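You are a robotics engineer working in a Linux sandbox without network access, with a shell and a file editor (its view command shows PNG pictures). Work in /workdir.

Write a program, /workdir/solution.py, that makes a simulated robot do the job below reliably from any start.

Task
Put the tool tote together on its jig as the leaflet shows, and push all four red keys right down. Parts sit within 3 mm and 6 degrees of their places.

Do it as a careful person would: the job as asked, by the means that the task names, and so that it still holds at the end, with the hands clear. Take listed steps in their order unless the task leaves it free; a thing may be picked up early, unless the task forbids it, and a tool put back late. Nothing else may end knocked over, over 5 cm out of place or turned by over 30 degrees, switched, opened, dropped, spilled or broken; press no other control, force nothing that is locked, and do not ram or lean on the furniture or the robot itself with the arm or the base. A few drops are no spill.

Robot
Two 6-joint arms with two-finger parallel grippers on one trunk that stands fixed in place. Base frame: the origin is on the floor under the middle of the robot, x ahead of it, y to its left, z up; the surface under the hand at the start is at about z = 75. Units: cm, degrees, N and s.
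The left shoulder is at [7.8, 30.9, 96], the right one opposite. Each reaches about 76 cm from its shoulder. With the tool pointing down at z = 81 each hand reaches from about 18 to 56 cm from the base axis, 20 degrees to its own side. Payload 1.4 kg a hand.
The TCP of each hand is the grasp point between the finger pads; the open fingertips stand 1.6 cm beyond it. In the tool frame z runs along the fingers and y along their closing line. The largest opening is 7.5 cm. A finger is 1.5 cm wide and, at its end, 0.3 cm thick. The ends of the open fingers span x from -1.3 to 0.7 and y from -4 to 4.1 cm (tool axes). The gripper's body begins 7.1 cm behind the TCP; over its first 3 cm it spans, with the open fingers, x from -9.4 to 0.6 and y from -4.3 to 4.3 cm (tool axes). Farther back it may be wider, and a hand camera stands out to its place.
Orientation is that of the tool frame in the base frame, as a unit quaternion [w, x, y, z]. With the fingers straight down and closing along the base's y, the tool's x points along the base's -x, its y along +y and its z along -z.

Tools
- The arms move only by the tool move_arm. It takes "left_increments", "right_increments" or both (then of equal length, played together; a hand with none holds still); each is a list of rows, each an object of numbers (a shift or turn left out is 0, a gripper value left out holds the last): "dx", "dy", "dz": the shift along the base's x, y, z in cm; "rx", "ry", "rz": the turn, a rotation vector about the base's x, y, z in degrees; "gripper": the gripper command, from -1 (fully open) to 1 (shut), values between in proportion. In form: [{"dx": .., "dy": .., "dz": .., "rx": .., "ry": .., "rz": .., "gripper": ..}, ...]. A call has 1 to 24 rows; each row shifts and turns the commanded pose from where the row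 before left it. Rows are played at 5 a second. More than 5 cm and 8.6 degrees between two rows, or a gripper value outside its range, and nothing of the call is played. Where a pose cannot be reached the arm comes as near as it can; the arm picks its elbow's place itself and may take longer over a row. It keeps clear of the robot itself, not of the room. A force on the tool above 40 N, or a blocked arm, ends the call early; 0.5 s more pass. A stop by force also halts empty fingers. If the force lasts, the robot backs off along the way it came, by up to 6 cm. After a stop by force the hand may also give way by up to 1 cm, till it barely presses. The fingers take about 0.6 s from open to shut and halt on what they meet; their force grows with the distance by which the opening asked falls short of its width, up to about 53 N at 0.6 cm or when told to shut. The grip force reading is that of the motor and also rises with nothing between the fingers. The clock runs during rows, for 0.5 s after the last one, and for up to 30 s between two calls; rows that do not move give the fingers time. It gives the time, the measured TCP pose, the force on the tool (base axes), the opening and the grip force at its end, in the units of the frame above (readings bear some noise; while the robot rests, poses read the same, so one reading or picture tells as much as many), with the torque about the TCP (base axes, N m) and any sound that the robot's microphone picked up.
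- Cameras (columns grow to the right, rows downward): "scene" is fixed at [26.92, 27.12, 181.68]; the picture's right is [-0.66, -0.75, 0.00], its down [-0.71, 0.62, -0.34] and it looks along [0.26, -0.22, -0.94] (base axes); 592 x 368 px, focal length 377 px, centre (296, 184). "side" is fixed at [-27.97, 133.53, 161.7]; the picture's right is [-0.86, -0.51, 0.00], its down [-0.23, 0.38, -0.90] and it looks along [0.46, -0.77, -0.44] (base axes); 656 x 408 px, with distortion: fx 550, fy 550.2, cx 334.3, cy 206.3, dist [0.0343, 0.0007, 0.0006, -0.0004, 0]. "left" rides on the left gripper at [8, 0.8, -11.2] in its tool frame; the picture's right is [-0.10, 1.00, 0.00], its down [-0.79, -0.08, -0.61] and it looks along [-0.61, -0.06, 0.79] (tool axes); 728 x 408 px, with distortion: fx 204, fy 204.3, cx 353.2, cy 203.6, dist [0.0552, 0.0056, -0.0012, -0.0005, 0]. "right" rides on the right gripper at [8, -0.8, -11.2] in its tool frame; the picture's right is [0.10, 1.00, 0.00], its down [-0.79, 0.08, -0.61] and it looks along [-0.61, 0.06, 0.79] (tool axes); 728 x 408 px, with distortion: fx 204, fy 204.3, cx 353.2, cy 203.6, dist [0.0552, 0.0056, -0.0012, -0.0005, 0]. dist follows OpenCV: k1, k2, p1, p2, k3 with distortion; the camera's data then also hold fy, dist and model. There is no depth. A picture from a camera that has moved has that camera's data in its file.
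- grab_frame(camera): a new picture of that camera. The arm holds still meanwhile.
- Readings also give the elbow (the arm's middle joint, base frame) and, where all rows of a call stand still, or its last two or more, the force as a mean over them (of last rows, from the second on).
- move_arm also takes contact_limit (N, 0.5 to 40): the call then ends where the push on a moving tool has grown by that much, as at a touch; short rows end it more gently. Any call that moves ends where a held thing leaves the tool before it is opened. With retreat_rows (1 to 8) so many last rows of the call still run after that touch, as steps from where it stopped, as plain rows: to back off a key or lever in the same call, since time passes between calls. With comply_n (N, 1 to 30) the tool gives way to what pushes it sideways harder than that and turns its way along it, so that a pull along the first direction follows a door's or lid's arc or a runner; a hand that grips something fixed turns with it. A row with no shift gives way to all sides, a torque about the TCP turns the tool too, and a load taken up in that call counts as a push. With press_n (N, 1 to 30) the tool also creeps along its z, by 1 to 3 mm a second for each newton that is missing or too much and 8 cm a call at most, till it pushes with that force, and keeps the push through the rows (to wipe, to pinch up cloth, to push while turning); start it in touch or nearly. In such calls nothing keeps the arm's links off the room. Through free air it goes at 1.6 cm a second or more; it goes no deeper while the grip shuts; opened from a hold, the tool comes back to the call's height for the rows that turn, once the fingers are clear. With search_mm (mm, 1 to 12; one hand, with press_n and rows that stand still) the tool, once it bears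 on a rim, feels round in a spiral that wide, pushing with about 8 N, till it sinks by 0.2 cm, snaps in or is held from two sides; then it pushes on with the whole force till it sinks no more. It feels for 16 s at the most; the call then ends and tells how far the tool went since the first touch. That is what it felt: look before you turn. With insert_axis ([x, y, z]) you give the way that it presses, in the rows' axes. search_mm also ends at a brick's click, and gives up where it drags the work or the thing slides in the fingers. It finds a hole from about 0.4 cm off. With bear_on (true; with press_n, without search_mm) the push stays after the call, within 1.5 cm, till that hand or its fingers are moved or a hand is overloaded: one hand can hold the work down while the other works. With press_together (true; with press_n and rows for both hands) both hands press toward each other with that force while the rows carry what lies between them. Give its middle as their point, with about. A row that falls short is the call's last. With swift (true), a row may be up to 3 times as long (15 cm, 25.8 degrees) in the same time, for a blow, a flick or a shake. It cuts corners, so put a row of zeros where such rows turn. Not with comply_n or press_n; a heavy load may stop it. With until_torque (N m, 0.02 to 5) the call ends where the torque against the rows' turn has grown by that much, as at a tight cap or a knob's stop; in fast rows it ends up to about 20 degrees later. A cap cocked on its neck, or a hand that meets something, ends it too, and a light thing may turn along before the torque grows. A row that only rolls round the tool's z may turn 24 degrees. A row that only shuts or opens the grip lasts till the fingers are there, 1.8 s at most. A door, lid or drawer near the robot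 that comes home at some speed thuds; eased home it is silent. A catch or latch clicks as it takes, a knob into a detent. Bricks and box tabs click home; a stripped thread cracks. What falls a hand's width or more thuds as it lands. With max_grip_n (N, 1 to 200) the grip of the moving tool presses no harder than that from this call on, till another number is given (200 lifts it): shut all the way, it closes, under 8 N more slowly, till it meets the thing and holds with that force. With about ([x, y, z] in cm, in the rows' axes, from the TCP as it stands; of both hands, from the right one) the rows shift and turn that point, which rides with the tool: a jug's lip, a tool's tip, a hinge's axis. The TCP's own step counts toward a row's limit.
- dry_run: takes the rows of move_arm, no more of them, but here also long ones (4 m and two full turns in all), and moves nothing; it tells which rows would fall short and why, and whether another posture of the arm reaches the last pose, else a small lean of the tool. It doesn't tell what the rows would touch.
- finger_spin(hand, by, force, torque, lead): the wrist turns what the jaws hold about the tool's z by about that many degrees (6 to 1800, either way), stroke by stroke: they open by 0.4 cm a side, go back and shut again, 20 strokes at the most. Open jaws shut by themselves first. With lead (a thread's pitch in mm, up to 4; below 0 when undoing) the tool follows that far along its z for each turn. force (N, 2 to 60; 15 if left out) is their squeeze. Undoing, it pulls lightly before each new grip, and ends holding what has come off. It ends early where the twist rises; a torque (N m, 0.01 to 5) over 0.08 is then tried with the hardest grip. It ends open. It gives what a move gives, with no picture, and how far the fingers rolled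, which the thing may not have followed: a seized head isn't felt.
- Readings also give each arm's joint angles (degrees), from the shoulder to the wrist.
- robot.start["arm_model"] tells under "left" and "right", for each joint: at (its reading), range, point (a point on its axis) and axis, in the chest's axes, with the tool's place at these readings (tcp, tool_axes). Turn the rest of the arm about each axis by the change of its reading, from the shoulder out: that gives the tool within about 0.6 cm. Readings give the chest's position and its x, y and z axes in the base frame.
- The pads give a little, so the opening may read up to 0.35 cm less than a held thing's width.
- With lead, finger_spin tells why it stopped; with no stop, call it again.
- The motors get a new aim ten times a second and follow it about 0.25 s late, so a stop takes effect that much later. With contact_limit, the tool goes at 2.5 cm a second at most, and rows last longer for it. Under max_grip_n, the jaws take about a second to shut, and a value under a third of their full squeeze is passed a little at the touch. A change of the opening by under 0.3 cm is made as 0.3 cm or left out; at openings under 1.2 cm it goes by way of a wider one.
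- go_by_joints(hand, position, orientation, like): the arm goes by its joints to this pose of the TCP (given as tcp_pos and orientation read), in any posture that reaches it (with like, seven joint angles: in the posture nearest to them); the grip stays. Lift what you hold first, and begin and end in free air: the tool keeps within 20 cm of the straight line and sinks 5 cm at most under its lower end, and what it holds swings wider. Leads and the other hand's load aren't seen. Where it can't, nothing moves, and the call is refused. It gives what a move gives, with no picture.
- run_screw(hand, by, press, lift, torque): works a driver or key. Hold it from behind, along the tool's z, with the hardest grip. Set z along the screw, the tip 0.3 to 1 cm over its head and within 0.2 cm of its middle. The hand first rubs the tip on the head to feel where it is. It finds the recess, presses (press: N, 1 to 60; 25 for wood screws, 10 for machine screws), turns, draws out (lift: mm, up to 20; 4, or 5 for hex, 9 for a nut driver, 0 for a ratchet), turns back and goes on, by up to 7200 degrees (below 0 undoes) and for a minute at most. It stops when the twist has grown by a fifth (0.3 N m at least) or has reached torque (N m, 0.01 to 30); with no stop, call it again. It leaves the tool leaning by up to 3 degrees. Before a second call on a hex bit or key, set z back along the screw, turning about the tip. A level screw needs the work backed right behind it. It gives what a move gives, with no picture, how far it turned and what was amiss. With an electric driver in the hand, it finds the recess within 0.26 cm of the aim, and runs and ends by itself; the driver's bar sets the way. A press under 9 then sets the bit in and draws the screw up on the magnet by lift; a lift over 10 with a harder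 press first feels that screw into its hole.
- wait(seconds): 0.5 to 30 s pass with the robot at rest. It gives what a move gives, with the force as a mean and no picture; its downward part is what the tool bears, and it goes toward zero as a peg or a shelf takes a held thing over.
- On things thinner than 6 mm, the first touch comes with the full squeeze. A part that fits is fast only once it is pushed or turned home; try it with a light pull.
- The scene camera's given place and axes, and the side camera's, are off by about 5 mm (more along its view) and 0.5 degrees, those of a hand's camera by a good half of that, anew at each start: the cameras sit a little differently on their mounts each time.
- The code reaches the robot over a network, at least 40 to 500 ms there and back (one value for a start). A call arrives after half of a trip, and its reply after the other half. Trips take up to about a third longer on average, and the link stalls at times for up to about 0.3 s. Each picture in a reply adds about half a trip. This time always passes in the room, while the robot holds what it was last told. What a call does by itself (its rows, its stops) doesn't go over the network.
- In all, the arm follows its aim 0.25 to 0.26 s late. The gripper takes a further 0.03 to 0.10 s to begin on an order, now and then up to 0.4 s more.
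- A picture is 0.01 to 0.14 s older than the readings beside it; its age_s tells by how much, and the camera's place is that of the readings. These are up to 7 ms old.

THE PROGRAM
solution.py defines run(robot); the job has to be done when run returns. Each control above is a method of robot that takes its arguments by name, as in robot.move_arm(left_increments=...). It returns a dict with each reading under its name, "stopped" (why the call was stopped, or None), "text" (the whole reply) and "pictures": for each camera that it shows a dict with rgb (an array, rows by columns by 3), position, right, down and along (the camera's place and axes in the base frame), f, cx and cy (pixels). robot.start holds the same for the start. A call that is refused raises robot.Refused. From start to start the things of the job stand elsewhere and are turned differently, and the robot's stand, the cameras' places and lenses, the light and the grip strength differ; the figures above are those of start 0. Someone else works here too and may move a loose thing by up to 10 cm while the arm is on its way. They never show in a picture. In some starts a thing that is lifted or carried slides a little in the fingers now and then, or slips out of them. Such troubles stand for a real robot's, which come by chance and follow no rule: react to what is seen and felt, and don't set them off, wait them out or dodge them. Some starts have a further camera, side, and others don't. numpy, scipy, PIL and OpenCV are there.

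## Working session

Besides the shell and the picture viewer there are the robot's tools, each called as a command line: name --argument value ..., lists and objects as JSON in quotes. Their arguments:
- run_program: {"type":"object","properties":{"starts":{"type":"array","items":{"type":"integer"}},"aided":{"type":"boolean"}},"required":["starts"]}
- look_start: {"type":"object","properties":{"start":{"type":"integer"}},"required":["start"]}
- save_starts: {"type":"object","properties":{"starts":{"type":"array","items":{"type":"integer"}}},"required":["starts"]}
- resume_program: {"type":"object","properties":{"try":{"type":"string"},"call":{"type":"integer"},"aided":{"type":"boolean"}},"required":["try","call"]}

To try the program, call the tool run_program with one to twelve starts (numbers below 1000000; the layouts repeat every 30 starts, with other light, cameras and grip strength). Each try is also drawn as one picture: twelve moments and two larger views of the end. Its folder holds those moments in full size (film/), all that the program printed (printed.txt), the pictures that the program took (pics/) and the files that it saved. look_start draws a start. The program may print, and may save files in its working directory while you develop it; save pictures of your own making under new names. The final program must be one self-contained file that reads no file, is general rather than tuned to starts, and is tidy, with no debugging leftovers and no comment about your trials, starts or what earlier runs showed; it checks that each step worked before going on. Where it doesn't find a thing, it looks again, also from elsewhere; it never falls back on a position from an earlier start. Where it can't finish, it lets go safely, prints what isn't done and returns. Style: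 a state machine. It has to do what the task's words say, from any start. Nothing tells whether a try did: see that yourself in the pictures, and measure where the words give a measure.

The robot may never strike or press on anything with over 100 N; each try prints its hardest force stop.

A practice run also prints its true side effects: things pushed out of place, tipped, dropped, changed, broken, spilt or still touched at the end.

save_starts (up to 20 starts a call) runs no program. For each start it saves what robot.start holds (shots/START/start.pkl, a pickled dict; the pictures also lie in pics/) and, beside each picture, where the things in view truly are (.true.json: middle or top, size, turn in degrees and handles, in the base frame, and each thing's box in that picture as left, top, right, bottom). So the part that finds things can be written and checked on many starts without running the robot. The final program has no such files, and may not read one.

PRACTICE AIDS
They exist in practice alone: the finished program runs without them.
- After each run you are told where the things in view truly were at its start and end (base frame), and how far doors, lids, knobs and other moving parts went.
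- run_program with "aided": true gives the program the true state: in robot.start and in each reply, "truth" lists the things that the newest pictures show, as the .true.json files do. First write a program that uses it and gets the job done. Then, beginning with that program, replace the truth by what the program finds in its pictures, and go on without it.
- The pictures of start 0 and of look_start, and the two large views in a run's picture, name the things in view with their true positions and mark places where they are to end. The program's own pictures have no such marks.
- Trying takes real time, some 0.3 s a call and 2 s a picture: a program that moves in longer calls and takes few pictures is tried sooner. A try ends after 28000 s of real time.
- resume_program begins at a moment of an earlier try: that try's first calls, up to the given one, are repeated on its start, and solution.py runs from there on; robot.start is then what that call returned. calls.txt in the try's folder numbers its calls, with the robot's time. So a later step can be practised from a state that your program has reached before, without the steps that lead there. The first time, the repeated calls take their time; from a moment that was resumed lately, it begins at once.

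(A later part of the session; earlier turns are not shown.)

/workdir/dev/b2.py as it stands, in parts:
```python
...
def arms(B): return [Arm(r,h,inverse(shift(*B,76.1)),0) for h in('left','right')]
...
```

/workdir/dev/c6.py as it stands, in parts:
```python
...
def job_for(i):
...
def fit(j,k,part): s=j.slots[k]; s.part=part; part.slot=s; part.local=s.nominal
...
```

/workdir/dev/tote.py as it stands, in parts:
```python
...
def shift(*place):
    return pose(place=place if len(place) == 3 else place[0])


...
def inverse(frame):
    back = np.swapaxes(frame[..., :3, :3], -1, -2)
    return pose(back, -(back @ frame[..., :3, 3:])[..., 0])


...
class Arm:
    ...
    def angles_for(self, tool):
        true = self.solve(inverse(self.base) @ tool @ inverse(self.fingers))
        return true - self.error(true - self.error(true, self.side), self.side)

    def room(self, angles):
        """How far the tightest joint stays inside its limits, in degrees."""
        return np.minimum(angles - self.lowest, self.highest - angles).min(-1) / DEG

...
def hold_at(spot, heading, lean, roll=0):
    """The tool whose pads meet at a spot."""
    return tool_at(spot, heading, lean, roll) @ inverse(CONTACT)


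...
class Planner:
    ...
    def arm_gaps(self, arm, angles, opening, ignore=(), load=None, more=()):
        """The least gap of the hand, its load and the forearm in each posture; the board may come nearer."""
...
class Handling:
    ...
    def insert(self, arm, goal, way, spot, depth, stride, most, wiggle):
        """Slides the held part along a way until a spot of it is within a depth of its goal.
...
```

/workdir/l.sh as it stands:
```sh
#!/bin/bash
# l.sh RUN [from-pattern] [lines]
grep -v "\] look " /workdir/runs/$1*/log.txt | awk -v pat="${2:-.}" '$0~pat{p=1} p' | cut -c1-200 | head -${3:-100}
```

```bash
cd /workdir && ./l.sh 018 . 200 | grep -v "slide . *to"
```

```text
[218] == fetch right key of the bottom t=0
[221]  travel l (-27.63 56.68 26.80) miss (-0.28 -0.01 -0.04 | -0.3 -0.3 0.1) room 6
[224]  travel r (-11.68 1.17 10.03) miss (-0.13 0.07 -0.17 | -0.2 0.3 0.4) room 16
[225]  find key (-12.88 -3.10 0.73) [-0.03  1.    0.01] yaw 20 true(-12.9 -3.0 0.7 y-177 t90) est-true(0.02 -0.10 0.03)
[225] == fetch right key of the bottom t=366
[227]  travel r (-15.54 -4.16 4.25) miss (-0.01 -0.06 0.10 | 0.3 -0.3 -0.1) room 25
[228]  confirm key (-12.88 -3.09 0.68) true(-12.9 -3.0 0.7 y-177 t90) est-true(0.02 -0.09 -0.02)
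[230]  confirm key (-12.88 -3.09 0.67) true(-12.9 -3.0 0.7 y-177 t90) est-true(0.02 -0.09 -0.03)
[232]  grip r 0 -> 2.07
[234]  watch key at (-12.78 9.08 -0.62 | -56.7 -83.2 83.5) inhand (0.06 -0.00 -0.04 | 0.0 0.1 -0.0) true(-12.9 -3.0 3.0 y106 t90) est-true(0.05 -0.05 -0.04)
[234] == carry_over right key of the bottom t=378
[238]  travel r (-0.06 -13.66 9.82) miss (0.11 -0.03 -0.17 | 0.1 0.3 0.2) room 25
[238] == fit_key right key of the bottom t=390
[239]  watch key at (-0.13 -0.62 3.60 | -1.3 -0.5 -0.6) inhand (0.08 0.01 -0.03 | -0.1 0.1 -0.2) true(-0.2 -12.7 7.1 y90 t3) est-true(0.01 -0.05 0.08)
[243]  watch key at (0.08 -0.12 3.31 | 0.1 0.0 -0.1) inhand (0.08 0.01 -0.02 | -0.0 0.0 -0.1) true(0.0 -12.3 6.8 y90 t1) est-true(0.02 0.04 0.08)
[244]  stroke f [-0. -0. -0.]  to (0.00 0.00 2.61 |  at (-0.00 -0.01 2.52 | -0.0 -0.2 0.1) F [-0.  1.  1.]
[245]  stroke f [-0. -0. -0.]  to (0.00 0.00 1.82 |  at (0.07 0.06 1.73 | 0.0 -0.2 0.0) F [ 1.  0. -1.]
[246]  watch key at (0.05 0.01 1.73 | 0.0 -0.1 -0.1) inhand (0.08 0.00 -0.02 | -0.0 -0.0 -0.2) true(0.0 -12.1 5.2 y90 t1) est-true(-0.02 -0.04 0.09)
[247]  stroke f [-0. -0. -0.]  to (0.00 0.00 1.03 |  at (0.04 0.03 0.93 | -0.1 -0.2 0.3) F [ 0. -0.  1.]
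[248]  stroke f [-0. -0. -0.]  to (0.00 0.00 0.23 |  at (-0.02 0.00 0.19 | 0.1 0.1 0.2) F [-2.  0.  0.]
[249]  stroke f [-0. -0. -0.]  to (0.00 0.00 -0.05 | at (0.04 0.03 0.12 | 0.2 -0.0 0.1) F [-0.  0.  2.]
[250]  stroke f [-0. -0. -1.] W to (0.00 0.00 -0.05 | at (0.05 0.02 0.09 | 0.0 0.1 -0.2) F [-1.  0.  2.]
[251]  watch key at (0.03 0.01 0.10 | 0.1 0.1 -0.1) inhand (0.08 0.00 -0.02 | -0.0 -0.1 -0.2) true(-0.1 -12.1 3.6 y90 t1) est-true(0.06 -0.04 0.06)
[251] == release right key of the bottom t=404
[252]  grip r 3.2699999999999996 -> 3.26
[254] == seat_key right key of the bottom t=408 (-0.03 -0.01 -0.14 | -0.2 0.2 0.4) true(-0.1 -12.2 3.6 y90 t0) est-true(0.07 0.09 -0.14)
[255]  grip r 0 -> 0.0
[264]  press [0, 2, 5, 9, 12, 12, 12, 8, 4, 0] miss (0.02 0.01 -0.25 | -0.4 0.1 -0.1) F [-2.  0.  0.] true(-0.1 -12.1 3.6 y90 t0) est-true(0.07 -0.02 -0.14)
[266] == next_slot right key of the bottom t=422 (-0.03 -0.02 -0.14 | -0.2 0.2 0.4) true(-0.1 -12.1 3.6 y90 t0) est-true(0.07 -0.02 -0.14)
[266] == fetch far side t=422
[269]  travel r (-2.24 -36.00 7.51) miss (0.11 0.01 -0.14 | 0.3 0.0 -0.0) room 37
[270]  confirm side (-0.00 -36.03 -0.02) true(0.0 -36.0 2.5 y-180 t0) est-true(-0.01 -0.03 -0.02)
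[273]  confirm side (0.01 -36.05 -0.02) true(0.0 -36.0 2.5 y-180 t0) est-true(0.00 -0.04 -0.02)
[275]  grip r 0 -> 0.93
[277]  watch side at (-5.07 -36.00 -1.78 | -0.4 -0.1 -89.5) inhand (-0.15 0.00 -0.00 | 0.1 -0.0 -0.3) true(-0.1 -36.0 4.6 y-180 t1) est-true(0.04 -0.07 -0.08)
[277] == carry_over far side t=442
[280]  travel r (5.00 -0.95 17.20) miss (-0.21 0.25 -0.26 | 0.0 0.3 0.3) room 13
[280] == fit_side far side t=452
[283]  travel l (-8.67 0.72 28.67) miss (-0.08 0.07 -0.01 | 0.2 -0.3 0.1) room 13
[283]  observer (-14.31 12.18 33.03)
[285]  watch side at (0.31 -0.10 9.46 | -1.0 -0.9 -0.2) inhand (-0.14 0.00 0.08 | 0.3 0.6 -0.4) true(5.2 -0.2 15.8 y-90 t1) est-true(0.03 0.04 -0.04)
[290]  watch side at (-0.13 -0.03 8.55 | 0.5 0.4 -0.0) inhand (-0.15 -0.00 0.02 | 0.4 0.2 -0.4) true(4.8 -0.2 14.9 y-90 t1) est-true(0.03 0.04 -0.05)
[291]  stroke f [-0. -0. -0.]  to (-0.15 0.00 7.95 | at (-0.08 0.07 8.08 | 0.2 -0.5 0.3) F [ 4.  0. -1.]
[292]  stroke f [-0. -0. -0.]  to (-0.15 0.00 7.48 | at (-0.01 0.11 7.62 | -0.0 -0.7 0.1) F [ 4. -1.  0.]
[293]  stroke f [-0. -0. -0.]  to (-0.15 0.00 7.15 | at (-0.01 0.12 7.28 | -0.1 -0.7 0.1) F [ 1. -1. -0.]
[295]  watch side at (0.06 0.05 7.32 | 0.1 -0.7 -0.1) inhand (-0.19 -0.00 -0.00 | 0.4 -0.0 -0.4) true(4.9 -0.1 13.6 y-90 t1) est-true(0.07 0.04 0.02)
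[296]  stroke f [-0. -0. -0.]  to (-0.15 0.00 6.72 | at (0.10 0.04 7.02 | 0.1 -1.0 0.1) F [ 1. -0.  0.]
[297]  stroke f [-0. -0. -0.]  to (-0.15 0.00 6.42 | at (0.04 0.03 6.73 | -0.0 -0.6 -0.1) F [ 1. -1. -0.]
[298]  stroke f [-0. -0. -0.]  to (-0.15 0.00 6.13 | at (0.03 0.10 5.99 | 0.2 -0.9 0.0) F [11.  1.  0.]
[299]  stroke f [-0. -0. -0.]  to (-0.15 0.00 5.75 | at (0.06 0.04 5.88 | 0.2 -0.8 -0.1) F [ 3.  0. -0.]
[301]  watch side at (0.07 0.08 5.83 | -0.0 -0.8 -0.1) inhand (-0.21 -0.00 0.04 | 0.4 0.2 -0.4) true(4.9 -0.1 12.2 y-90 t1) est-true(0.08 0.07 -0.07)
[302]  stroke f [-0. -0. -0.]  to (0.00 0.00 5.23 |  at (0.13 0.01 5.51 | -0.2 -0.7 0.0) F [-3.  0. -0.]
[303]  stroke f [-0. -0. -0.]  to (0.00 0.00 4.91 |  at (0.14 -0.00 5.31 | -0.2 -0.7 0.0) F [ 0.  0. -0.]
[304]  stroke f [-0. -0. -1.] W to (0.00 0.00 4.71 |  at (0.03 -0.08 4.42 | -0.6 -0.0 -0.2) F [-6. -0. -1.]
[305]  stroke f [-0. -0. -0.]  to (0.00 0.00 3.82 |  at (0.11 -0.01 3.71 | 0.1 -0.6 0.0) F [-0.  1. -1.]
[306]  stroke f [-0. -0. -0.]  to (0.00 0.00 3.11 |  at (0.15 -0.02 3.41 | 0.1 -0.7 -0.1) F [-2. -1. -1.]
[307]  stroke f [-0. -0. -0.]  to (0.00 0.00 2.85 |  at (0.10 0.01 3.20 | 0.1 -0.6 0.0) F [ 1. -0.  0.]
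[308]  stroke f [-0. -0. -1.] W to (0.00 0.00 2.85 |  at (0.12 -0.17 2.63 | -0.4 -0.4 -0.2) F [ 4.  2. -1.]
[310]  watch side at (0.07 -0.05 2.55 | -0.5 -0.5 -0.1) inhand (-0.20 -0.00 0.09 | 0.5 0.4 -0.4) true(4.9 -0.2 9.0 y-90 t0) est-true(0.10 0.06 -0.15)
[311]  stroke f [-0. -0. -0.]  to (0.00 0.00 1.95 |  at (0.09 0.08 2.16 | 0.1 -0.6 -0.2) F [-0.  1. -0.]
[312]  stroke f [-0. -0. -0.]  to (0.00 0.00 1.56 |  at (0.12 -0.03 1.89 | 0.0 -0.4 0.3) F [-0.  0.  0.]
[313]  stroke f [-0. -0. -0.]  to (0.00 0.00 1.29 |  at (0.04 0.12 1.44 | 0.0 -0.3 0.1) F [-1. -1.  2.]
[314]  stroke f [-0. -0. -0.]  to (0.00 0.00 0.84 |  at (0.06 -0.02 1.11 | 0.1 -0.4 -0.1) F [0. 0. 0.]
[315]  stroke f [-0. -0. -0.]  to (0.00 0.00 0.51 |  at (0.08 0.07 0.77 | 0.0 -0.6 0.1) F [-0.  0.  1.]
[316]  stroke f [-0. -0. -0.]  to (0.00 0.00 0.17 |  at (0.07 0.08 0.52 | 0.0 -0.3 0.1) F [ 4. -0. -0.]
[317]  stroke f [-0. -0. -0.]  to (0.00 0.00 -0.08 | at (0.09 0.09 0.26 | 0.0 -0.5 0.0) F [ 0. -0. -0.]
[318]  stroke f [-0. -0. -0.]  to (0.00 0.00 -0.10 | at (0.06 0.02 0.02 | 0.0 -0.1 -0.0) F [-2.  0. -0.]
[320]  watch side at (-0.02 0.18 0.14 | 0.3 -0.0 -0.0) inhand (-0.22 -0.00 0.09 | 0.5 0.3 -0.4) true(4.9 -0.1 6.5 y-90 t1) est-true(0.04 0.15 -0.06)
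[320] == release far side t=500
[321]  grip r 2.13 -> 2.11
[324] == next_slot far side t=504 (0.03 -0.04 -0.04 | -0.1 -0.9 -0.3) true(4.9 -0.2 6.3 y-90 t0) est-true(0.09 0.16 -0.04)
[324] == fetch near side t=504
[326]  travel l (-27.80 56.74 26.83) miss (0.21 0.13 0.05 | 0.1 -0.5 0.1) room 5
[333]  travel r (-1.12 -30.00 8.06) miss (0.18 0.01 -0.19 | 0.1 0.2 -0.3) room 66
[334]  confirm side (0.00 -30.07 -0.00) true(0.0 -30.0 2.5 y0 t0) est-true(-0.00 -0.04 -0.00)
[337]  confirm side (0.00 -30.06 -0.00) true(0.0 -30.0 2.5 y0 t0) est-true(-0.00 -0.03 -0.00)
[339]  grip r 0 -> 0.93
[341]  watch side at (5.01 -30.20 -1.82 | -0.9 -0.2 -89.9) inhand (0.07 -0.02 -0.05 | 0.5 -0.0 -0.0) true(0.0 -30.0 4.5 y0 t1) est-true(-0.01 -0.07 -0.02)
[341] == carry_over near side t=552
[344]  travel r (-5.05 -0.18 17.64) miss (-0.12 0.07 -0.13 | -0.1 0.0 0.3) room 19
[344] == fit_side near side t=562
[346]  travel l (-14.96 12.43 18.20) miss (-0.27 0.11 -0.17 | 0.4 0.2 0.0) room 9
[346]  observer (-19.07 9.19 30.85)
[348]  watch side at (0.11 -0.07 9.49 | -0.4 -0.1 0.1) inhand (0.07 -0.02 -0.09 | 0.4 0.6 -0.5) true(-5.0 0.1 15.8 y90 t0) est-true(0.03 -0.06 -0.01)
[351]  watch side at (0.17 -0.04 8.80 | -0.1 0.1 -0.2) inhand (0.09 -0.02 -0.06 | 0.4 0.8 -0.5) true(-4.9 0.1 15.1 y90 t1) est-true(-0.01 -0.07 -0.00)
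[352]  stroke f [-0. -0. -0.]  to (0.15 0.00 8.20 |  at (0.03 -0.01 8.15 | 0.1 -0.1 0.2) F [ 2.  1. -0.]
[353]  stroke f [-0. -0. -0.]  to (0.15 0.00 7.55 |  at (-0.10 0.00 7.62 | 0.4 0.3 -0.1) F [1. 0. 0.]
[354]  stroke f [-0. -0. -0.]  to (0.15 0.00 7.15 |  at (-0.17 0.10 7.36 | 0.3 0.4 0.4) F [1. 0. 2.]
[355]  stroke f [-0. -0. -0.]  to (0.15 0.00 7.15 |  at (-0.16 0.10 7.36 | 0.4 0.4 0.3) F [1. 0. 1.]
[356]  stroke f [-0. -0. -1.] W to (0.15 0.00 7.15 |  at (0.03 -0.18 6.87 | -0.5 0.1 0.1) F [ 1. -0. -0.]
[358]  watch side at (0.06 -0.25 6.82 | -0.3 0.1 0.0) inhand (0.10 -0.02 -0.05 | 0.4 0.5 -0.6) true(-5.1 -0.1 13.1 y90 t1) est-true(0.07 -0.09 0.02)
[359]  stroke f [-0. -0. -0.]  to (0.15 0.00 6.22 |  at (0.04 0.05 6.08 | 0.1 -0.0 -0.0) F [ 2.  0. -1.]
[360]  stroke f [-0. -0. -0.]  to (0.15 0.00 5.75 |  at (0.11 0.06 5.75 | 0.2 -0.2 -0.2) F [0. 1. 0.]
[362]  watch side at (0.12 0.04 5.78 | 0.2 -0.2 -0.3) inhand (0.08 -0.02 -0.07 | 0.3 0.5 -0.7) true(-5.0 0.2 12.1 y90 t1) est-true(0.01 -0.11 -0.02)
[363]  stroke f [-0. -0. -0.]  to (0.00 0.00 5.18 |  at (0.02 -0.02 5.12 | 0.0 -0.3 0.2) F [ 1. -0. -0.]
[364]  stroke f [-0. -0. -0.]  to (0.00 0.00 4.52 |  at (0.03 -0.01 4.44 | 0.1 -0.5 -0.0) F [ 2.  0. -0.]
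[365]  stroke f [-0. -0. -0.]  to (0.00 0.00 3.84 |  at (0.04 -0.04 4.04 | -0.1 -0.1 0.0) F [ 0. -0. -1.]
[366]  stroke f [-0. -0. -0.]  to (0.00 0.00 3.44 |  at (0.05 -0.06 3.64 | -0.1 -0.2 -0.0) F [0. 1. 1.]
[367]  stroke f [-0. -0. -0.]  to (0.00 0.00 3.04 |  at (0.01 -0.00 3.20 | 0.0 -0.3 -0.1) F [-1. -0.  2.]
[368]  stroke f [-0. -0. -0.]  to (0.00 0.00 2.85 |  at (0.01 0.01 3.05 | 0.1 -0.3 -0.1) F [ 0. -1. -0.]
[369]  stroke f [-0. -0. -0.]  to (0.00 0.00 2.85 |  at (0.05 -0.04 3.01 | -0.0 -0.4 0.2) F [-1. -0. -2.]
[370]  stroke f [-0. -0. -1.] W to (0.00 0.00 2.85 |  at (0.01 -0.10 2.77 | -0.5 -0.1 -0.0) F [ 8.  2. -1.]
[372]  watch side at (0.02 -0.15 2.75 | -0.3 -0.1 -0.3) inhand (0.10 -0.02 -0.07 | 0.4 0.2 -0.6) true(-5.1 0.0 9.1 y90 t0) est-true(0.02 -0.08 -0.05)
[373]  stroke f [-0. -0. -0.]  to (0.00 0.00 2.15 |  at (0.05 -0.11 2.18 | 0.1 -0.3 -0.1) F [ 0. -1.  1.]
[374]  stroke f [-0. -0. -0.]  to (0.00 0.00 1.58 |  at (0.07 -0.07 1.77 | 0.1 -0.6 -0.1) F [ 2.  0. -0.]
[375]  stroke f [-0. -0. -0.]  to (0.00 0.00 1.17 |  at (0.07 -0.07 1.42 | 0.2 -0.7 -0.0) F [0. 0. 1.]
[376]  stroke f [-0. -0. -0.]  to (0.00 0.00 0.82 |  at (0.09 -0.03 1.05 | 0.2 -0.4 0.1) F [-0. -0.  0.]
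[377]  stroke f [-0. -0. -0.]  to (0.00 0.00 0.45 |  at (0.06 -0.07 0.65 | -0.0 -0.2 -0.1) F [-0.  0.  0.]
[378]  stroke f [-0. -0. -0.]  to (0.00 0.00 0.05 |  at (0.06 -0.02 0.24 | 0.2 -0.5 0.1) F [ 0.  0. -0.]
[379]  stroke f [-0. -0. -0.]  to (0.00 0.00 -0.10 | at (0.09 -0.03 0.18 | 0.2 -0.4 0.1) F [-2. -1.  0.]
[380]  stroke f [-0. -0. -1.] W to (0.00 0.00 -0.10 | at (0.09 -0.25 -0.03 | -0.3 -0.3 0.0) F [-3. -1.  0.]
[382]  watch side at (0.04 -0.15 -0.00 | -0.1 -0.4 0.0) inhand (0.10 -0.01 -0.07 | 0.4 -0.0 -0.6) true(-5.1 0.0 6.3 y90 t0) est-true(0.04 -0.07 -0.00)
[382] == release near side t=609
[383]  grip r 2.13 -> 2.15
[385]  find handle (-35.94 34.04 0.63) [ 0.18 -0.22  0.96] yaw -66 true(-1.0 45.5 0.8 y-172 t0) est-true(-34.94 -11.46 -0.17)
[386]  find handle (-32.40 60.64 1.06) [ 0.22 -0.12  0.97] yaw -66 true(-1.0 45.5 0.8 y-172 t0) est-true(-31.40 15.14 0.26)
[386] == next_slot near side t=613 (-0.03 0.06 -0.07 | 0.2 1.3 0.6) true(-5.1 0.0 6.3 y90 t0) est-true(0.13 0.05 -0.07)
[386] == fetch right divider t=613
[389]  travel r (-28.21 -43.20 27.35) miss (0.14 -0.35 0.02 | -0.1 -0.4 -0.3) room 5
[391]  travel l (3.21 29.01 7.66) miss (0.14 0.23 -0.13 | -0.0 -0.0 0.4) room 56
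[392]  confirm divider (5.03 29.01 -0.01) true(5.0 29.0 2.4 y0 t0) est-true(0.02 0.01 -0.01)
[395]  confirm divider (5.03 29.00 -0.02) true(5.0 29.0 2.4 y0 t0) est-true(0.02 0.00 -0.02)
[396]  grip l 0 -> 0.7
[398]  watch divider at (4.95 32.56 -1.85 | -0.6 0.5 1.0) inhand (0.16 -0.01 0.04 | 0.2 0.4 -0.2) true(5.0 29.0 4.4 y0 t1) est-true(0.05 0.04 -0.05)
[398] == carry_over right divider t=639
[403]  travel l (-0.49 -3.53 14.32) miss (-0.31 -0.16 -0.64 | 0.5 0.4 -0.2) room 19
[403] == fit_divider right divider t=661
[405]  travel r (-7.18 -18.57 22.06) miss (-0.33 0.02 -0.11 | -0.1 0.4 0.1) room 26
[405]  observer (-17.45 -13.59 29.08)
[407]  watch divider at (0.25 0.14 6.65 | -0.2 -0.3 0.0) inhand (0.18 -0.01 0.00 | 0.2 0.5 -0.2) true(0.3 -3.4 12.8 y-1 t1) est-true(0.01 0.01 0.05)
[414]  watch divider at (0.11 0.05 5.27 | 0.3 -0.4 0.0) inhand (0.15 -0.01 0.03 | 0.1 0.4 -0.3) true(0.1 -3.5 11.4 y-1 t1) est-true(0.05 0.01 0.07)
[415]  stroke f [-0. -0. -0.]  to (0.00 0.00 4.67 |  at (0.10 -0.16 5.01 | -0.2 -0.1 0.1) F [-1.  0. -0.]
[416]  stroke f [-0. -0. -0.]  to (0.00 0.00 4.41 |  at (0.33 -0.38 4.97 | -0.8 -0.7 0.2) F [ 2. -2.  1.]
[417]  stroke f [-0. -0. -1.] W to (0.00 0.00 4.37 |  at (0.08 -0.10 4.88 | -0.4 -0.1 0.2) F [ 0. -1.  0.]
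[418]  stroke f [-0. -0. -2.] W to (0.00 0.00 4.28 |  at (0.05 -0.12 4.81 | -0.1 -0.4 -0.1) F [-5.  4.  1.]
[419]  stroke f [-0. -0. -3.] W to (0.00 0.00 4.21 |  at (-0.27 0.20 2.85 | 0.5 1.3 -0.1) F [ 5. -6. -0.]
[421]  watch divider at (-0.23 0.27 2.83 | 0.4 1.2 0.1) inhand (0.15 -0.01 0.03 | 0.0 0.3 -0.3) true(-0.1 -3.3 9.0 y-1 t1) est-true(-0.03 0.03 0.03)
[422]  stroke f [-0. -0. -0.]  to (0.00 0.00 2.23 |  at (0.02 0.20 2.41 | 0.3 0.2 0.2) F [ 1. -1.  0.]
[423]  stroke f [-0. -0. -0.]  to (0.00 0.00 1.81 |  at (0.02 0.20 2.01 | 0.2 0.1 0.2) F [-1.  1.  0.]
[424]  stroke f [-0. -0. -0.]  to (0.00 0.00 1.41 |  at (0.01 0.16 1.65 | 0.1 -0.1 0.2) F [1. 0. 0.]
[425]  stroke f [-0. -0. -0.]  to (0.00 0.00 1.05 |  at (0.01 0.11 1.53 | 0.1 -0.1 0.2) F [0. 0. 1.]
[426]  stroke f [-0. -0. -1.] W to (0.00 0.00 0.93 |  at (-0.06 0.26 0.89 | 0.4 0.5 0.0) F [ 3. -5. -1.]
[427]  stroke f [-0. -0. -0.]  to (0.00 0.00 0.29 |  at (0.02 0.16 0.51 | 0.1 -0.0 0.2) F [1. 1. 1.]
[428]  stroke f [-0. -0. -0.]  to (0.00 0.00 -0.09 | at (-0.03 0.11 0.35 | 0.1 -0.1 0.1) F [-0.  0.  0.]
[429]  stroke f [-0. -0. -1.] W to (0.00 0.00 -0.10 | at (-0.05 0.18 0.03 | 0.2 0.2 -0.2) F [ 2. -3.  2.]
[431]  watch divider at (-0.13 0.03 -0.00 | 0.1 0.3 -0.4) inhand (0.16 -0.01 0.03 | 0.0 0.3 -0.3) true(-0.1 -3.5 6.2 y-1 t0) est-true(0.03 0.01 -0.00)
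[431] == release right divider t=698
[432]  grip l 1.9 -> 1.89
[435] == next_slot right divider t=702 (-0.06 0.12 0.01 | 0.4 -0.5 -1.1) true(-0.1 -3.5 6.2 y-1 t0) est-true(0.02 0.11 0.01)
[435] == fetch left divider t=702
[436]  travel r (-28.18 -43.36 27.31) miss (0.08 -0.25 0.03 | -0.1 -0.2 0.0) room 6
[439]  travel l (3.52 34.51 7.79) miss (0.02 0.16 -0.24 | 0.2 -0.0 0.2) room 65
[440]  confirm divider (5.03 34.52 -0.03) true(5.0 34.5 2.4 y0 t0) est-true(0.03 0.02 -0.03)
[443]  confirm divider (5.03 34.52 -0.03) true(5.0 34.5 2.4 y0 t0) est-true(0.03 0.01 -0.03)
[444]  grip l 0 -> 0.7
[446]  watch divider at (4.98 31.03 -1.89 | -0.3 0.3 0.6) inhand (0.06 -0.01 0.07 | 0.2 0.2 -0.2) true(5.0 34.5 4.4 y0 t0) est-true(-0.02 0.05 -0.09)
[446] == carry_over left divider t=720
[452]  travel l (-0.54 3.52 14.35) miss (-0.19 -0.13 -0.55 | 0.5 0.6 -0.4) room 34
[452] == fit_divider left divider t=746
[454]  travel r (-7.18 -11.57 22.06) miss (-0.32 0.03 0.01 | 0.1 0.5 -0.1) room 21
```

View /workdir/runs/018_start0/film.png

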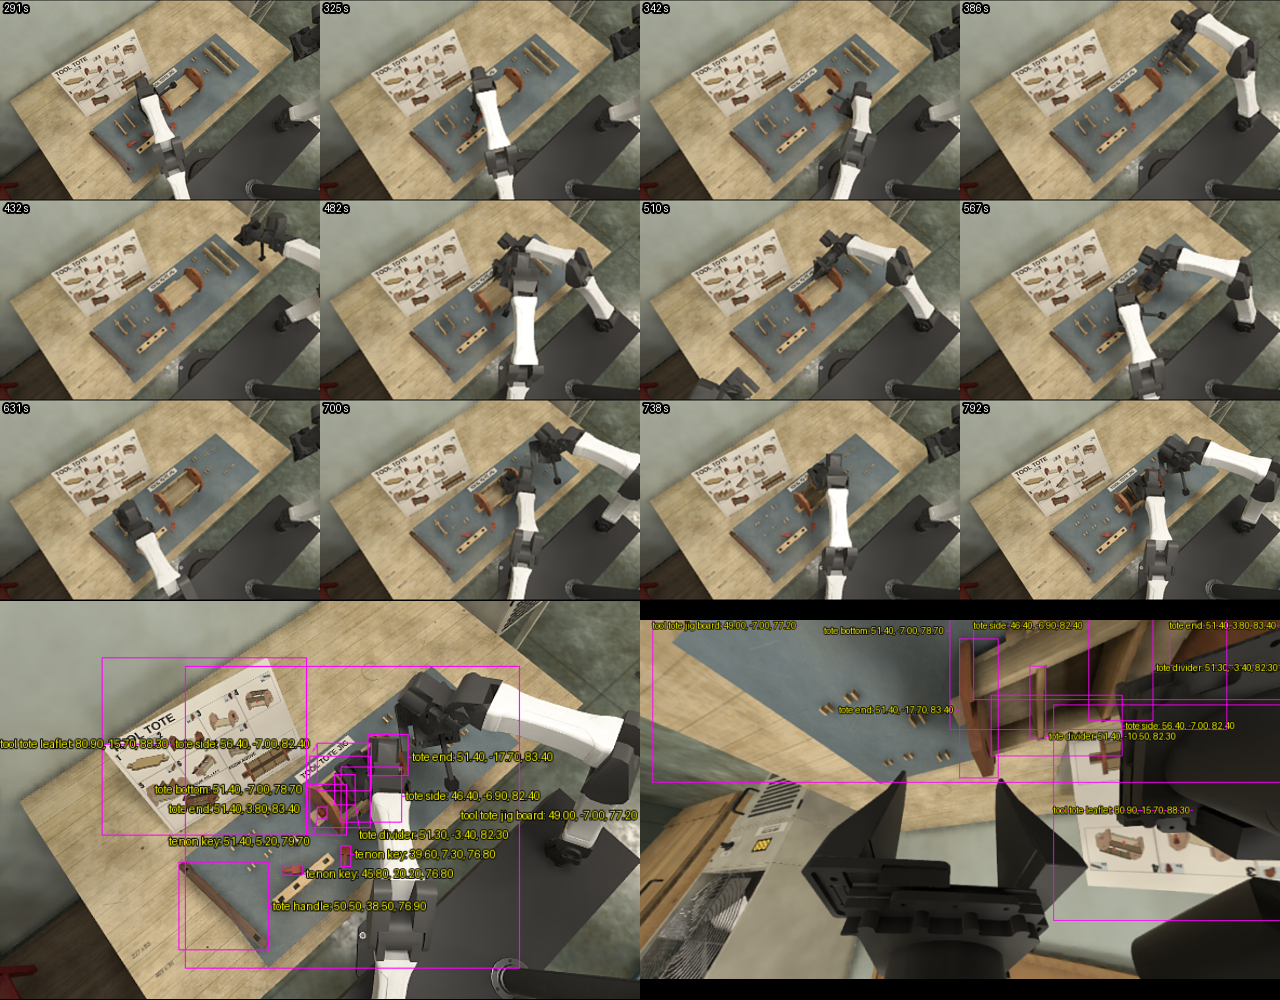

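```bash
cd /workdir && ./l.sh 018 "fit_divider left" 60 | grep -v "slide . *to"; OMP_NUM_THREADS=1 python dev/ov.py 018 289 290 406 407 385 384
```

```text
[452] == fit_divider left divider t=746
[454]  travel r (-7.18 -11.57 22.06) miss (-0.32 0.03 0.01 | 0.1 0.5 -0.1) room 21
[454]  observer (-17.49 -6.62 28.94)
[456]  watch divider at (0.14 -0.03 6.57 | -0.5 -0.7 0.1) inhand (0.07 -0.01 0.07 | 0.2 0.1 -0.2) true(0.0 3.4 12.8 y0 t1) est-true(0.07 0.09 -0.03)
[460]  watch divider at (0.06 -0.10 5.32 | 0.0 -0.3 -0.4) inhand (0.06 -0.02 0.08 | 0.1 -0.2 -0.2) true(0.0 3.4 11.5 y-1 t0) est-true(-0.00 -0.00 0.02)
[467]  watch divider at (0.01 0.27 5.32 | 0.3 0.3 0.2) inhand (0.07 -0.01 0.06 | 0.1 -0.0 -0.2) true(-0.1 3.7 11.5 y0 t1) est-true(0.07 0.05 0.02)
[473]  watch divider at (0.04 -0.03 5.31 | 0.0 -0.3 0.1) inhand (0.07 -0.02 0.08 | 0.0 -0.4 -0.2) true(-0.1 3.5 11.5 y-1 t0) est-true(0.07 -0.04 0.01)
[474]  stroke f [-0. -0. -0.]  to (0.00 0.00 4.71 |  at (0.09 -0.10 4.86 | -0.4 -0.3 -0.0) F [ 1. -2.  1.]
[475]  stroke f [-0. -0. -0.]  to (0.00 0.00 4.26 |  at (0.11 -0.10 4.83 | -0.5 -0.5 -0.0) F [-1. -0.  2.]
[476]  stroke f [-0. -0. -1.] W to (0.00 0.00 4.23 |  at (-0.14 0.06 3.86 | 0.4 0.4 -0.2) F [ 2. -2. -1.]
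[478]  watch divider at (-0.05 0.14 3.86 | 0.4 0.4 -0.1) inhand (0.06 -0.02 0.08 | -0.0 -0.3 -0.2) true(-0.1 3.6 10.1 y-1 t1) est-true(0.02 0.01 -0.04)
[479]  stroke f [-0. -0. -0.]  to (0.00 0.00 3.26 |  at (0.02 0.08 3.31 | 0.2 -0.1 -0.0) F [-0.  0.  1.]
[480]  stroke f [-0. -0. -0.]  to (0.00 0.00 2.71 |  at (-0.04 0.08 2.73 | -0.2 0.0 0.0) F [ 1. -0.  1.]
[481]  stroke f [-0. -0. -0.]  to (0.00 0.00 2.13 |  at (-0.04 0.06 2.32 | -0.1 -0.2 0.2) F [-0.  0.  0.]
[482]  stroke f [-0. -0. -0.]  to (0.00 0.00 1.72 |  at (-0.03 0.00 1.91 | -0.2 -0.3 -0.1) F [-0. -0.  0.]
[483]  stroke f [-0. -0. -0.]  to (0.00 0.00 1.31 |  at (0.00 0.01 1.51 | -0.2 -0.2 0.1) F [ 0. -1.  0.]
[484]  stroke f [-0. -0. -0.]  to (0.00 0.00 0.91 |  at (-0.02 0.01 1.16 | -0.2 -0.2 0.1) F [-0.  0.  1.]
[485]  stroke f [-0. -0. -0.]  to (0.00 0.00 0.56 |  at (-0.02 -0.02 0.84 | -0.3 -0.4 0.0) F [-0.  0.  1.]
[486]  stroke f [-0. -0. -0.]  to (0.00 0.00 0.24 |  at (-0.02 0.00 0.51 | -0.3 -0.4 0.0) F [ 0. -0.  0.]
[487]  stroke f [-0. -0. -0.]  to (0.00 0.00 -0.09 | at (-0.01 -0.05 0.14 | -0.2 -0.2 -0.0) F [-0.  0.  0.]
[488]  stroke f [-0. -0. -0.]  to (0.00 0.00 -0.10 | at (0.02 -0.02 0.14 | -0.2 -0.3 -0.1) F [-2.  1.  0.]
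[489]  stroke f [-0. -0. -1.] W to (0.00 0.00 -0.10 | at (0.00 0.12 -0.01 | 0.1 -0.3 0.2) F [-1.  2. -1.]
[491]  watch divider at (-0.07 0.05 -0.03 | 0.0 -0.4 -0.0) inhand (0.06 -0.02 0.08 | -0.0 -0.3 -0.2) true(-0.2 3.6 6.2 y-1 t0) est-true(0.08 -0.05 -0.03)
[491] == release left divider t=787
[492]  grip l 1.9 -> 1.89
[495] == next_slot left divider t=791 (-0.37 0.10 -0.13 | 0.3 0.6 -0.5) true(-0.2 3.6 6.2 y-1 t0) est-true(-0.14 -0.01 -0.13)
[495] == fetch handle t=791
```

View /workdir/v/a.png

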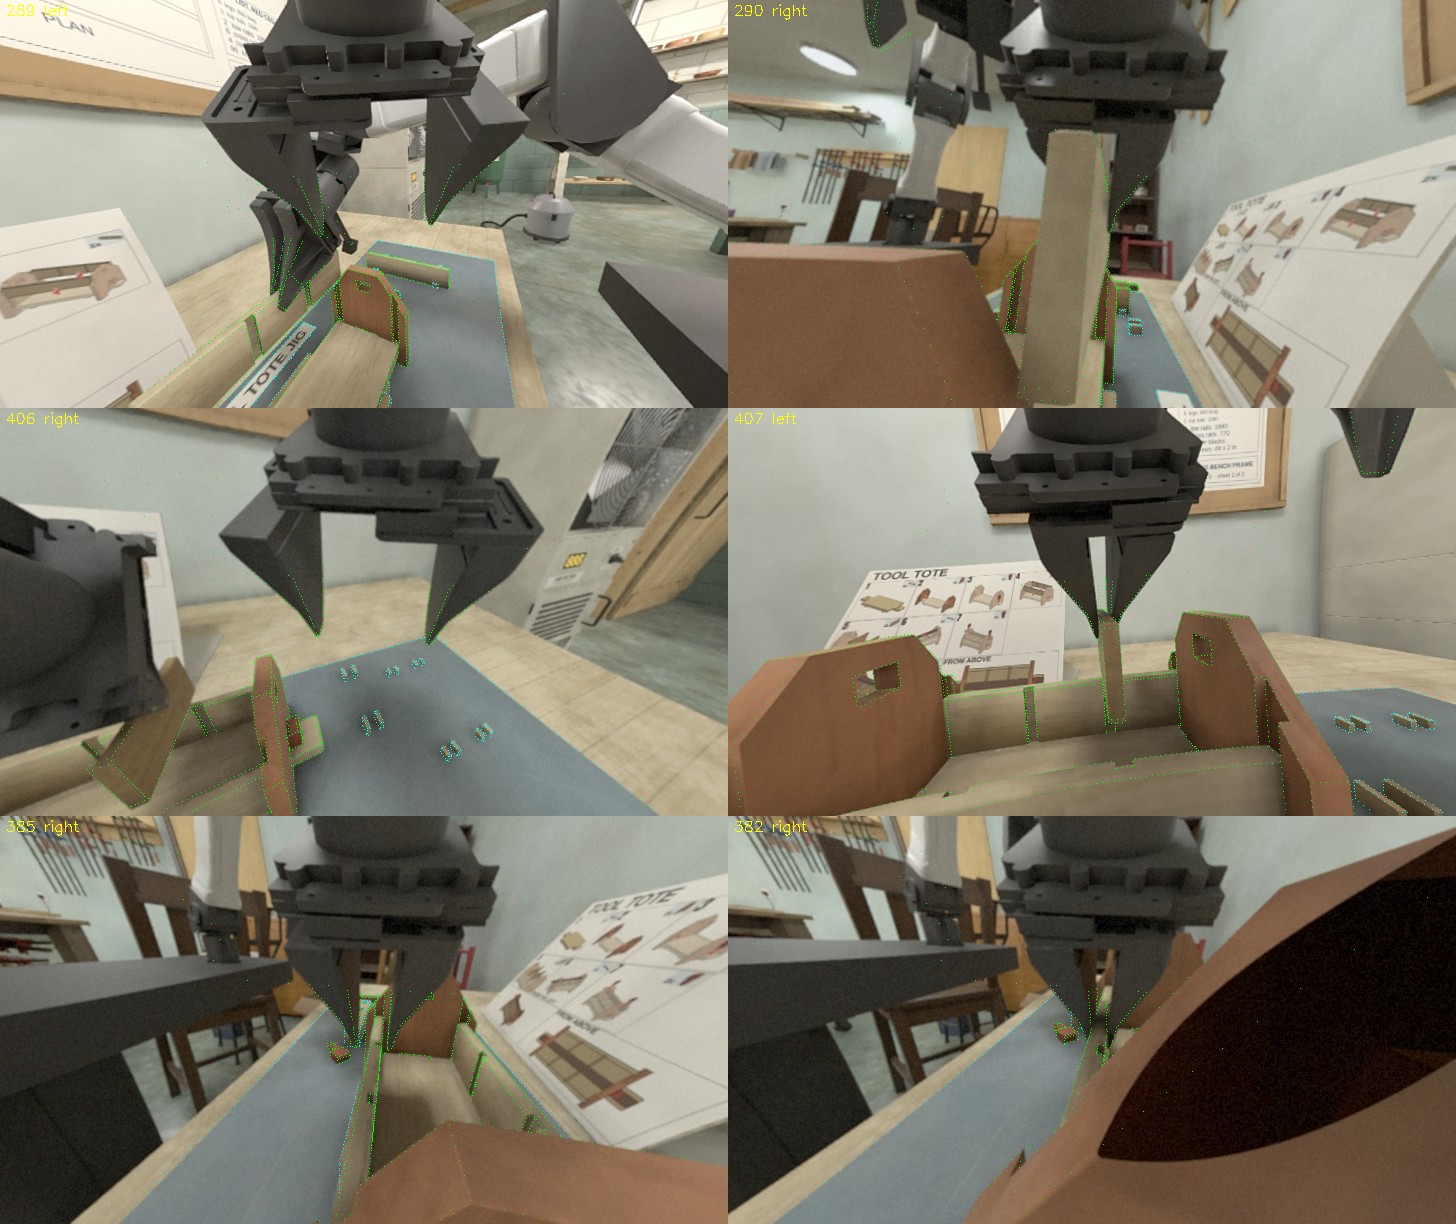

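```bash
cd /workdir && cat > dev/c7.py <<'E'
import sys; sys.path.insert(0,'dev')
from c6 import *
SS=(6,0,2,3,1)
jobs=[job_for(i) for i in SS]; print([tuple(inverse(j.world.arms[0].base)[:2,3]) for j in jobs])
for j in jobs:
    P_=j.world.parts
    for k,p in zip((1,2,3,4,5),(1,2,8,9,4)): fit(j,k,P_[p])
def rate(j,arm,tools,opening,ignore):
    q=arm.angles_for(tools); return arm.room(q).min(), j.planner.arm_gaps(arm,q,opening,ignore).min()
print('near side')
for y in (0,1,-1,2):
  for lean in (0,8,15,22,30,40,50,58):
    out=[]
    for j in jobs:
        s=j.slots[6]; tools=shift(np.outer(np.linspace(9.2,0,8),Z))@hold_at((-5,y,7.5),90,lean)
        out.append('%4.0f/%.1f'%rate(j,j.world.arms[1],tools,1.0,[j.world.parts[3]]))
    print(y,lean,*out)
for j in jobs:
    for k,p in zip((6,7,8),(3,5,6)): fit(j,k,j.world.parts[p])
print('handle 2')
for a,h in ((0,-90),(1,90)):
  for g in (-7,-5.5):
    for lean in (10,20,30,40,50):
        out=[]
        for j in jobs:
            tools=shift(np.outer(np.linspace(11,0,8),Y))@hold_at((0,g,12.4),h,lean)
            out.append('%4.0f/%.1f'%rate(j,j.world.arms[a],tools,3.6,[j.world.parts[7]]))
        print(a,g,lean,*out)
E
OMP_NUM_THREADS=1 python dev/c7.py
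```

```text
[(np.float64(51.5), np.float64(-12.000000000000002)), (np.float64(51.5), np.float64(-7.0)), (np.float64(51.5), np.float64(-2.0)), (np.float64(51.5), np.float64(3.0)), (np.float64(46.5), np.float64(-2.0))]
near side
0 0   -1/0.4  -17/0.5  -16/0.4  -15/2.4   -9/0.4
0 8    5/1.4   -1/1.4  -15/1.4  -15/2.0    4/1.4
0 15   10/1.5    7/1.5   -2/1.5  -15/1.5   13/1.5
0 22   15/1.2   14/1.2   10/1.2  -15/1.2   21/1.2
0 30   19/1.0   21/1.0   20/1.0   16/1.0   29/1.0
0 40   25/1.3   29/1.3   31/1.3   31/1.3   39/1.3
0 50   30/1.2   37/1.2   39/1.2   42/1.2   41/1.2
0 58   27/0.5   29/0.5   32/0.5   35/0.5   33/0.5
1 0   -3/-0.0  -17/-0.1  -16/-0.2  -15/2.0  -17/-0.1
1 8    4/0.7   -3/0.7  -15/0.7  -15/1.4    2/0.7
1 15   10/1.5    6/1.5  -15/1.5  -15/1.5   12/1.5
1 22   15/0.3   13/0.3    9/0.3  -15/0.3   20/0.3
1 30   20/0.5   21/0.5   20/0.5   11/0.5   29/0.5
1 40   26/0.8   29/0.8   31/0.8   31/0.8   40/0.8
1 50   31/0.6   37/0.6   40/0.6   43/0.6   41/0.6
1 58   27/0.3   29/0.3   32/0.3   36/0.3   34/0.3
-1 0    0/1.4  -11/1.4  -16/1.5  -15/2.5   -5/1.5
-1 8    6/1.9    1/1.9  -15/1.9  -15/2.1    6/1.9
-1 15   11/1.5    8/1.5    1/1.5  -15/1.5   14/1.5
-1 22   15/1.4   14/1.4   11/1.4   -5/1.4   21/1.4
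-1 30   19/2.0   21/2.0   20/2.0   17/2.0   29/2.0
-1 40   24/1.8   28/1.8   31/1.8   31/1.8   39/1.8
-1 50   28/1.1   36/1.1   39/1.1   41/1.1   40/1.1
-1 58   27/0.3   28/0.3   31/0.3   34/0.3   32/0.3
2 0   -5/-0.1  -17/-0.1  -15/-0.3  -15/1.5  -17/-0.1
2 8    3/0.5   -6/0.5  -15/0.5  -15/0.9   -0/0.5
2 15    9/1.4    5/1.4  -15/1.4  -15/1.4   11/1.4
2 22   15/0.3   13/0.3    7/0.3  -15/0.3   19/0.3
2 30   20/-0.0   21/-0.0   19/-0.0    6/-0.0   29/-0.0
2 40   27/0.2   30/0.2   31/0.2   28/0.2   40/0.2
2 50   33/0.0   38/0.0   40/0.0   43/0.0   42/0.0
2 58   28/-0.1   30/-0.1   33/-0.1   36/-0.1   34/-0.1
handle 2
0 -7 10  -15/-0.5  -15/-0.1  -15/0.2  -15/1.0  -15/1.1
0 -7 20  -15/-0.2  -15/0.1  -15/1.0  -15/1.6  -15/2.0
0 -7 30  -15/0.1  -15/0.9  -15/1.7  -15/2.2   -1/1.7
0 -7 40  -15/-0.2  -15/0.0  -15/0.7   12/0.7   27/0.7
0 -7 50  -15/-0.6  -15/-0.4   17/-0.4   30/-0.4   39/-0.4
0 -5.5 10  -15/-0.7  -15/-0.1  -15/0.4  -15/1.2  -15/1.4
0 -5.5 20  -15/-0.2  -15/0.3  -15/1.1  -15/1.9  -15/2.2
0 -5.5 30  -15/0.4  -15/1.1  -15/1.6  -15/1.8   10/1.8
0 -5.5 40  -15/0.6  -15/0.0  -15/0.7   17/0.7   31/0.7
0 -5.5 50  -15/-0.3   -1/-0.4   22/-0.4   33/-0.4   39/-0.4
1 -7 10  -15/1.8  -15/1.8  -15/1.3  -15/0.6  -15/1.8
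1 -7 20   10/1.2  -15/1.2  -15/1.2  -15/1.2   11/1.2
1 -7 30   16/0.7   15/0.7  -15/0.7  -15/0.7   28/0.7
1 -7 40   18/0.3   23/0.3   19/0.3   -5/0.3   36/0.3
1 -7 50   18/-0.4   26/-0.4   34/-0.4   23/-0.4   36/-0.4
1 -5.5 10  -15/1.8  -15/1.9  -15/1.1  -15/0.3  -15/2.2
1 -5.5 20    8/2.2  -15/2.3  -15/1.7  -15/0.9    2/2.2
1 -5.5 30   17/1.8   10/1.8  -15/1.8  -15/1.7   26/1.8
1 -5.5 40   19/0.7   24/0.7   14/0.7  -15/0.7   37/0.7
1 -5.5 50   20/-0.4   29/-0.4   31/-0.4   19/-0.4   37/-0.4
```

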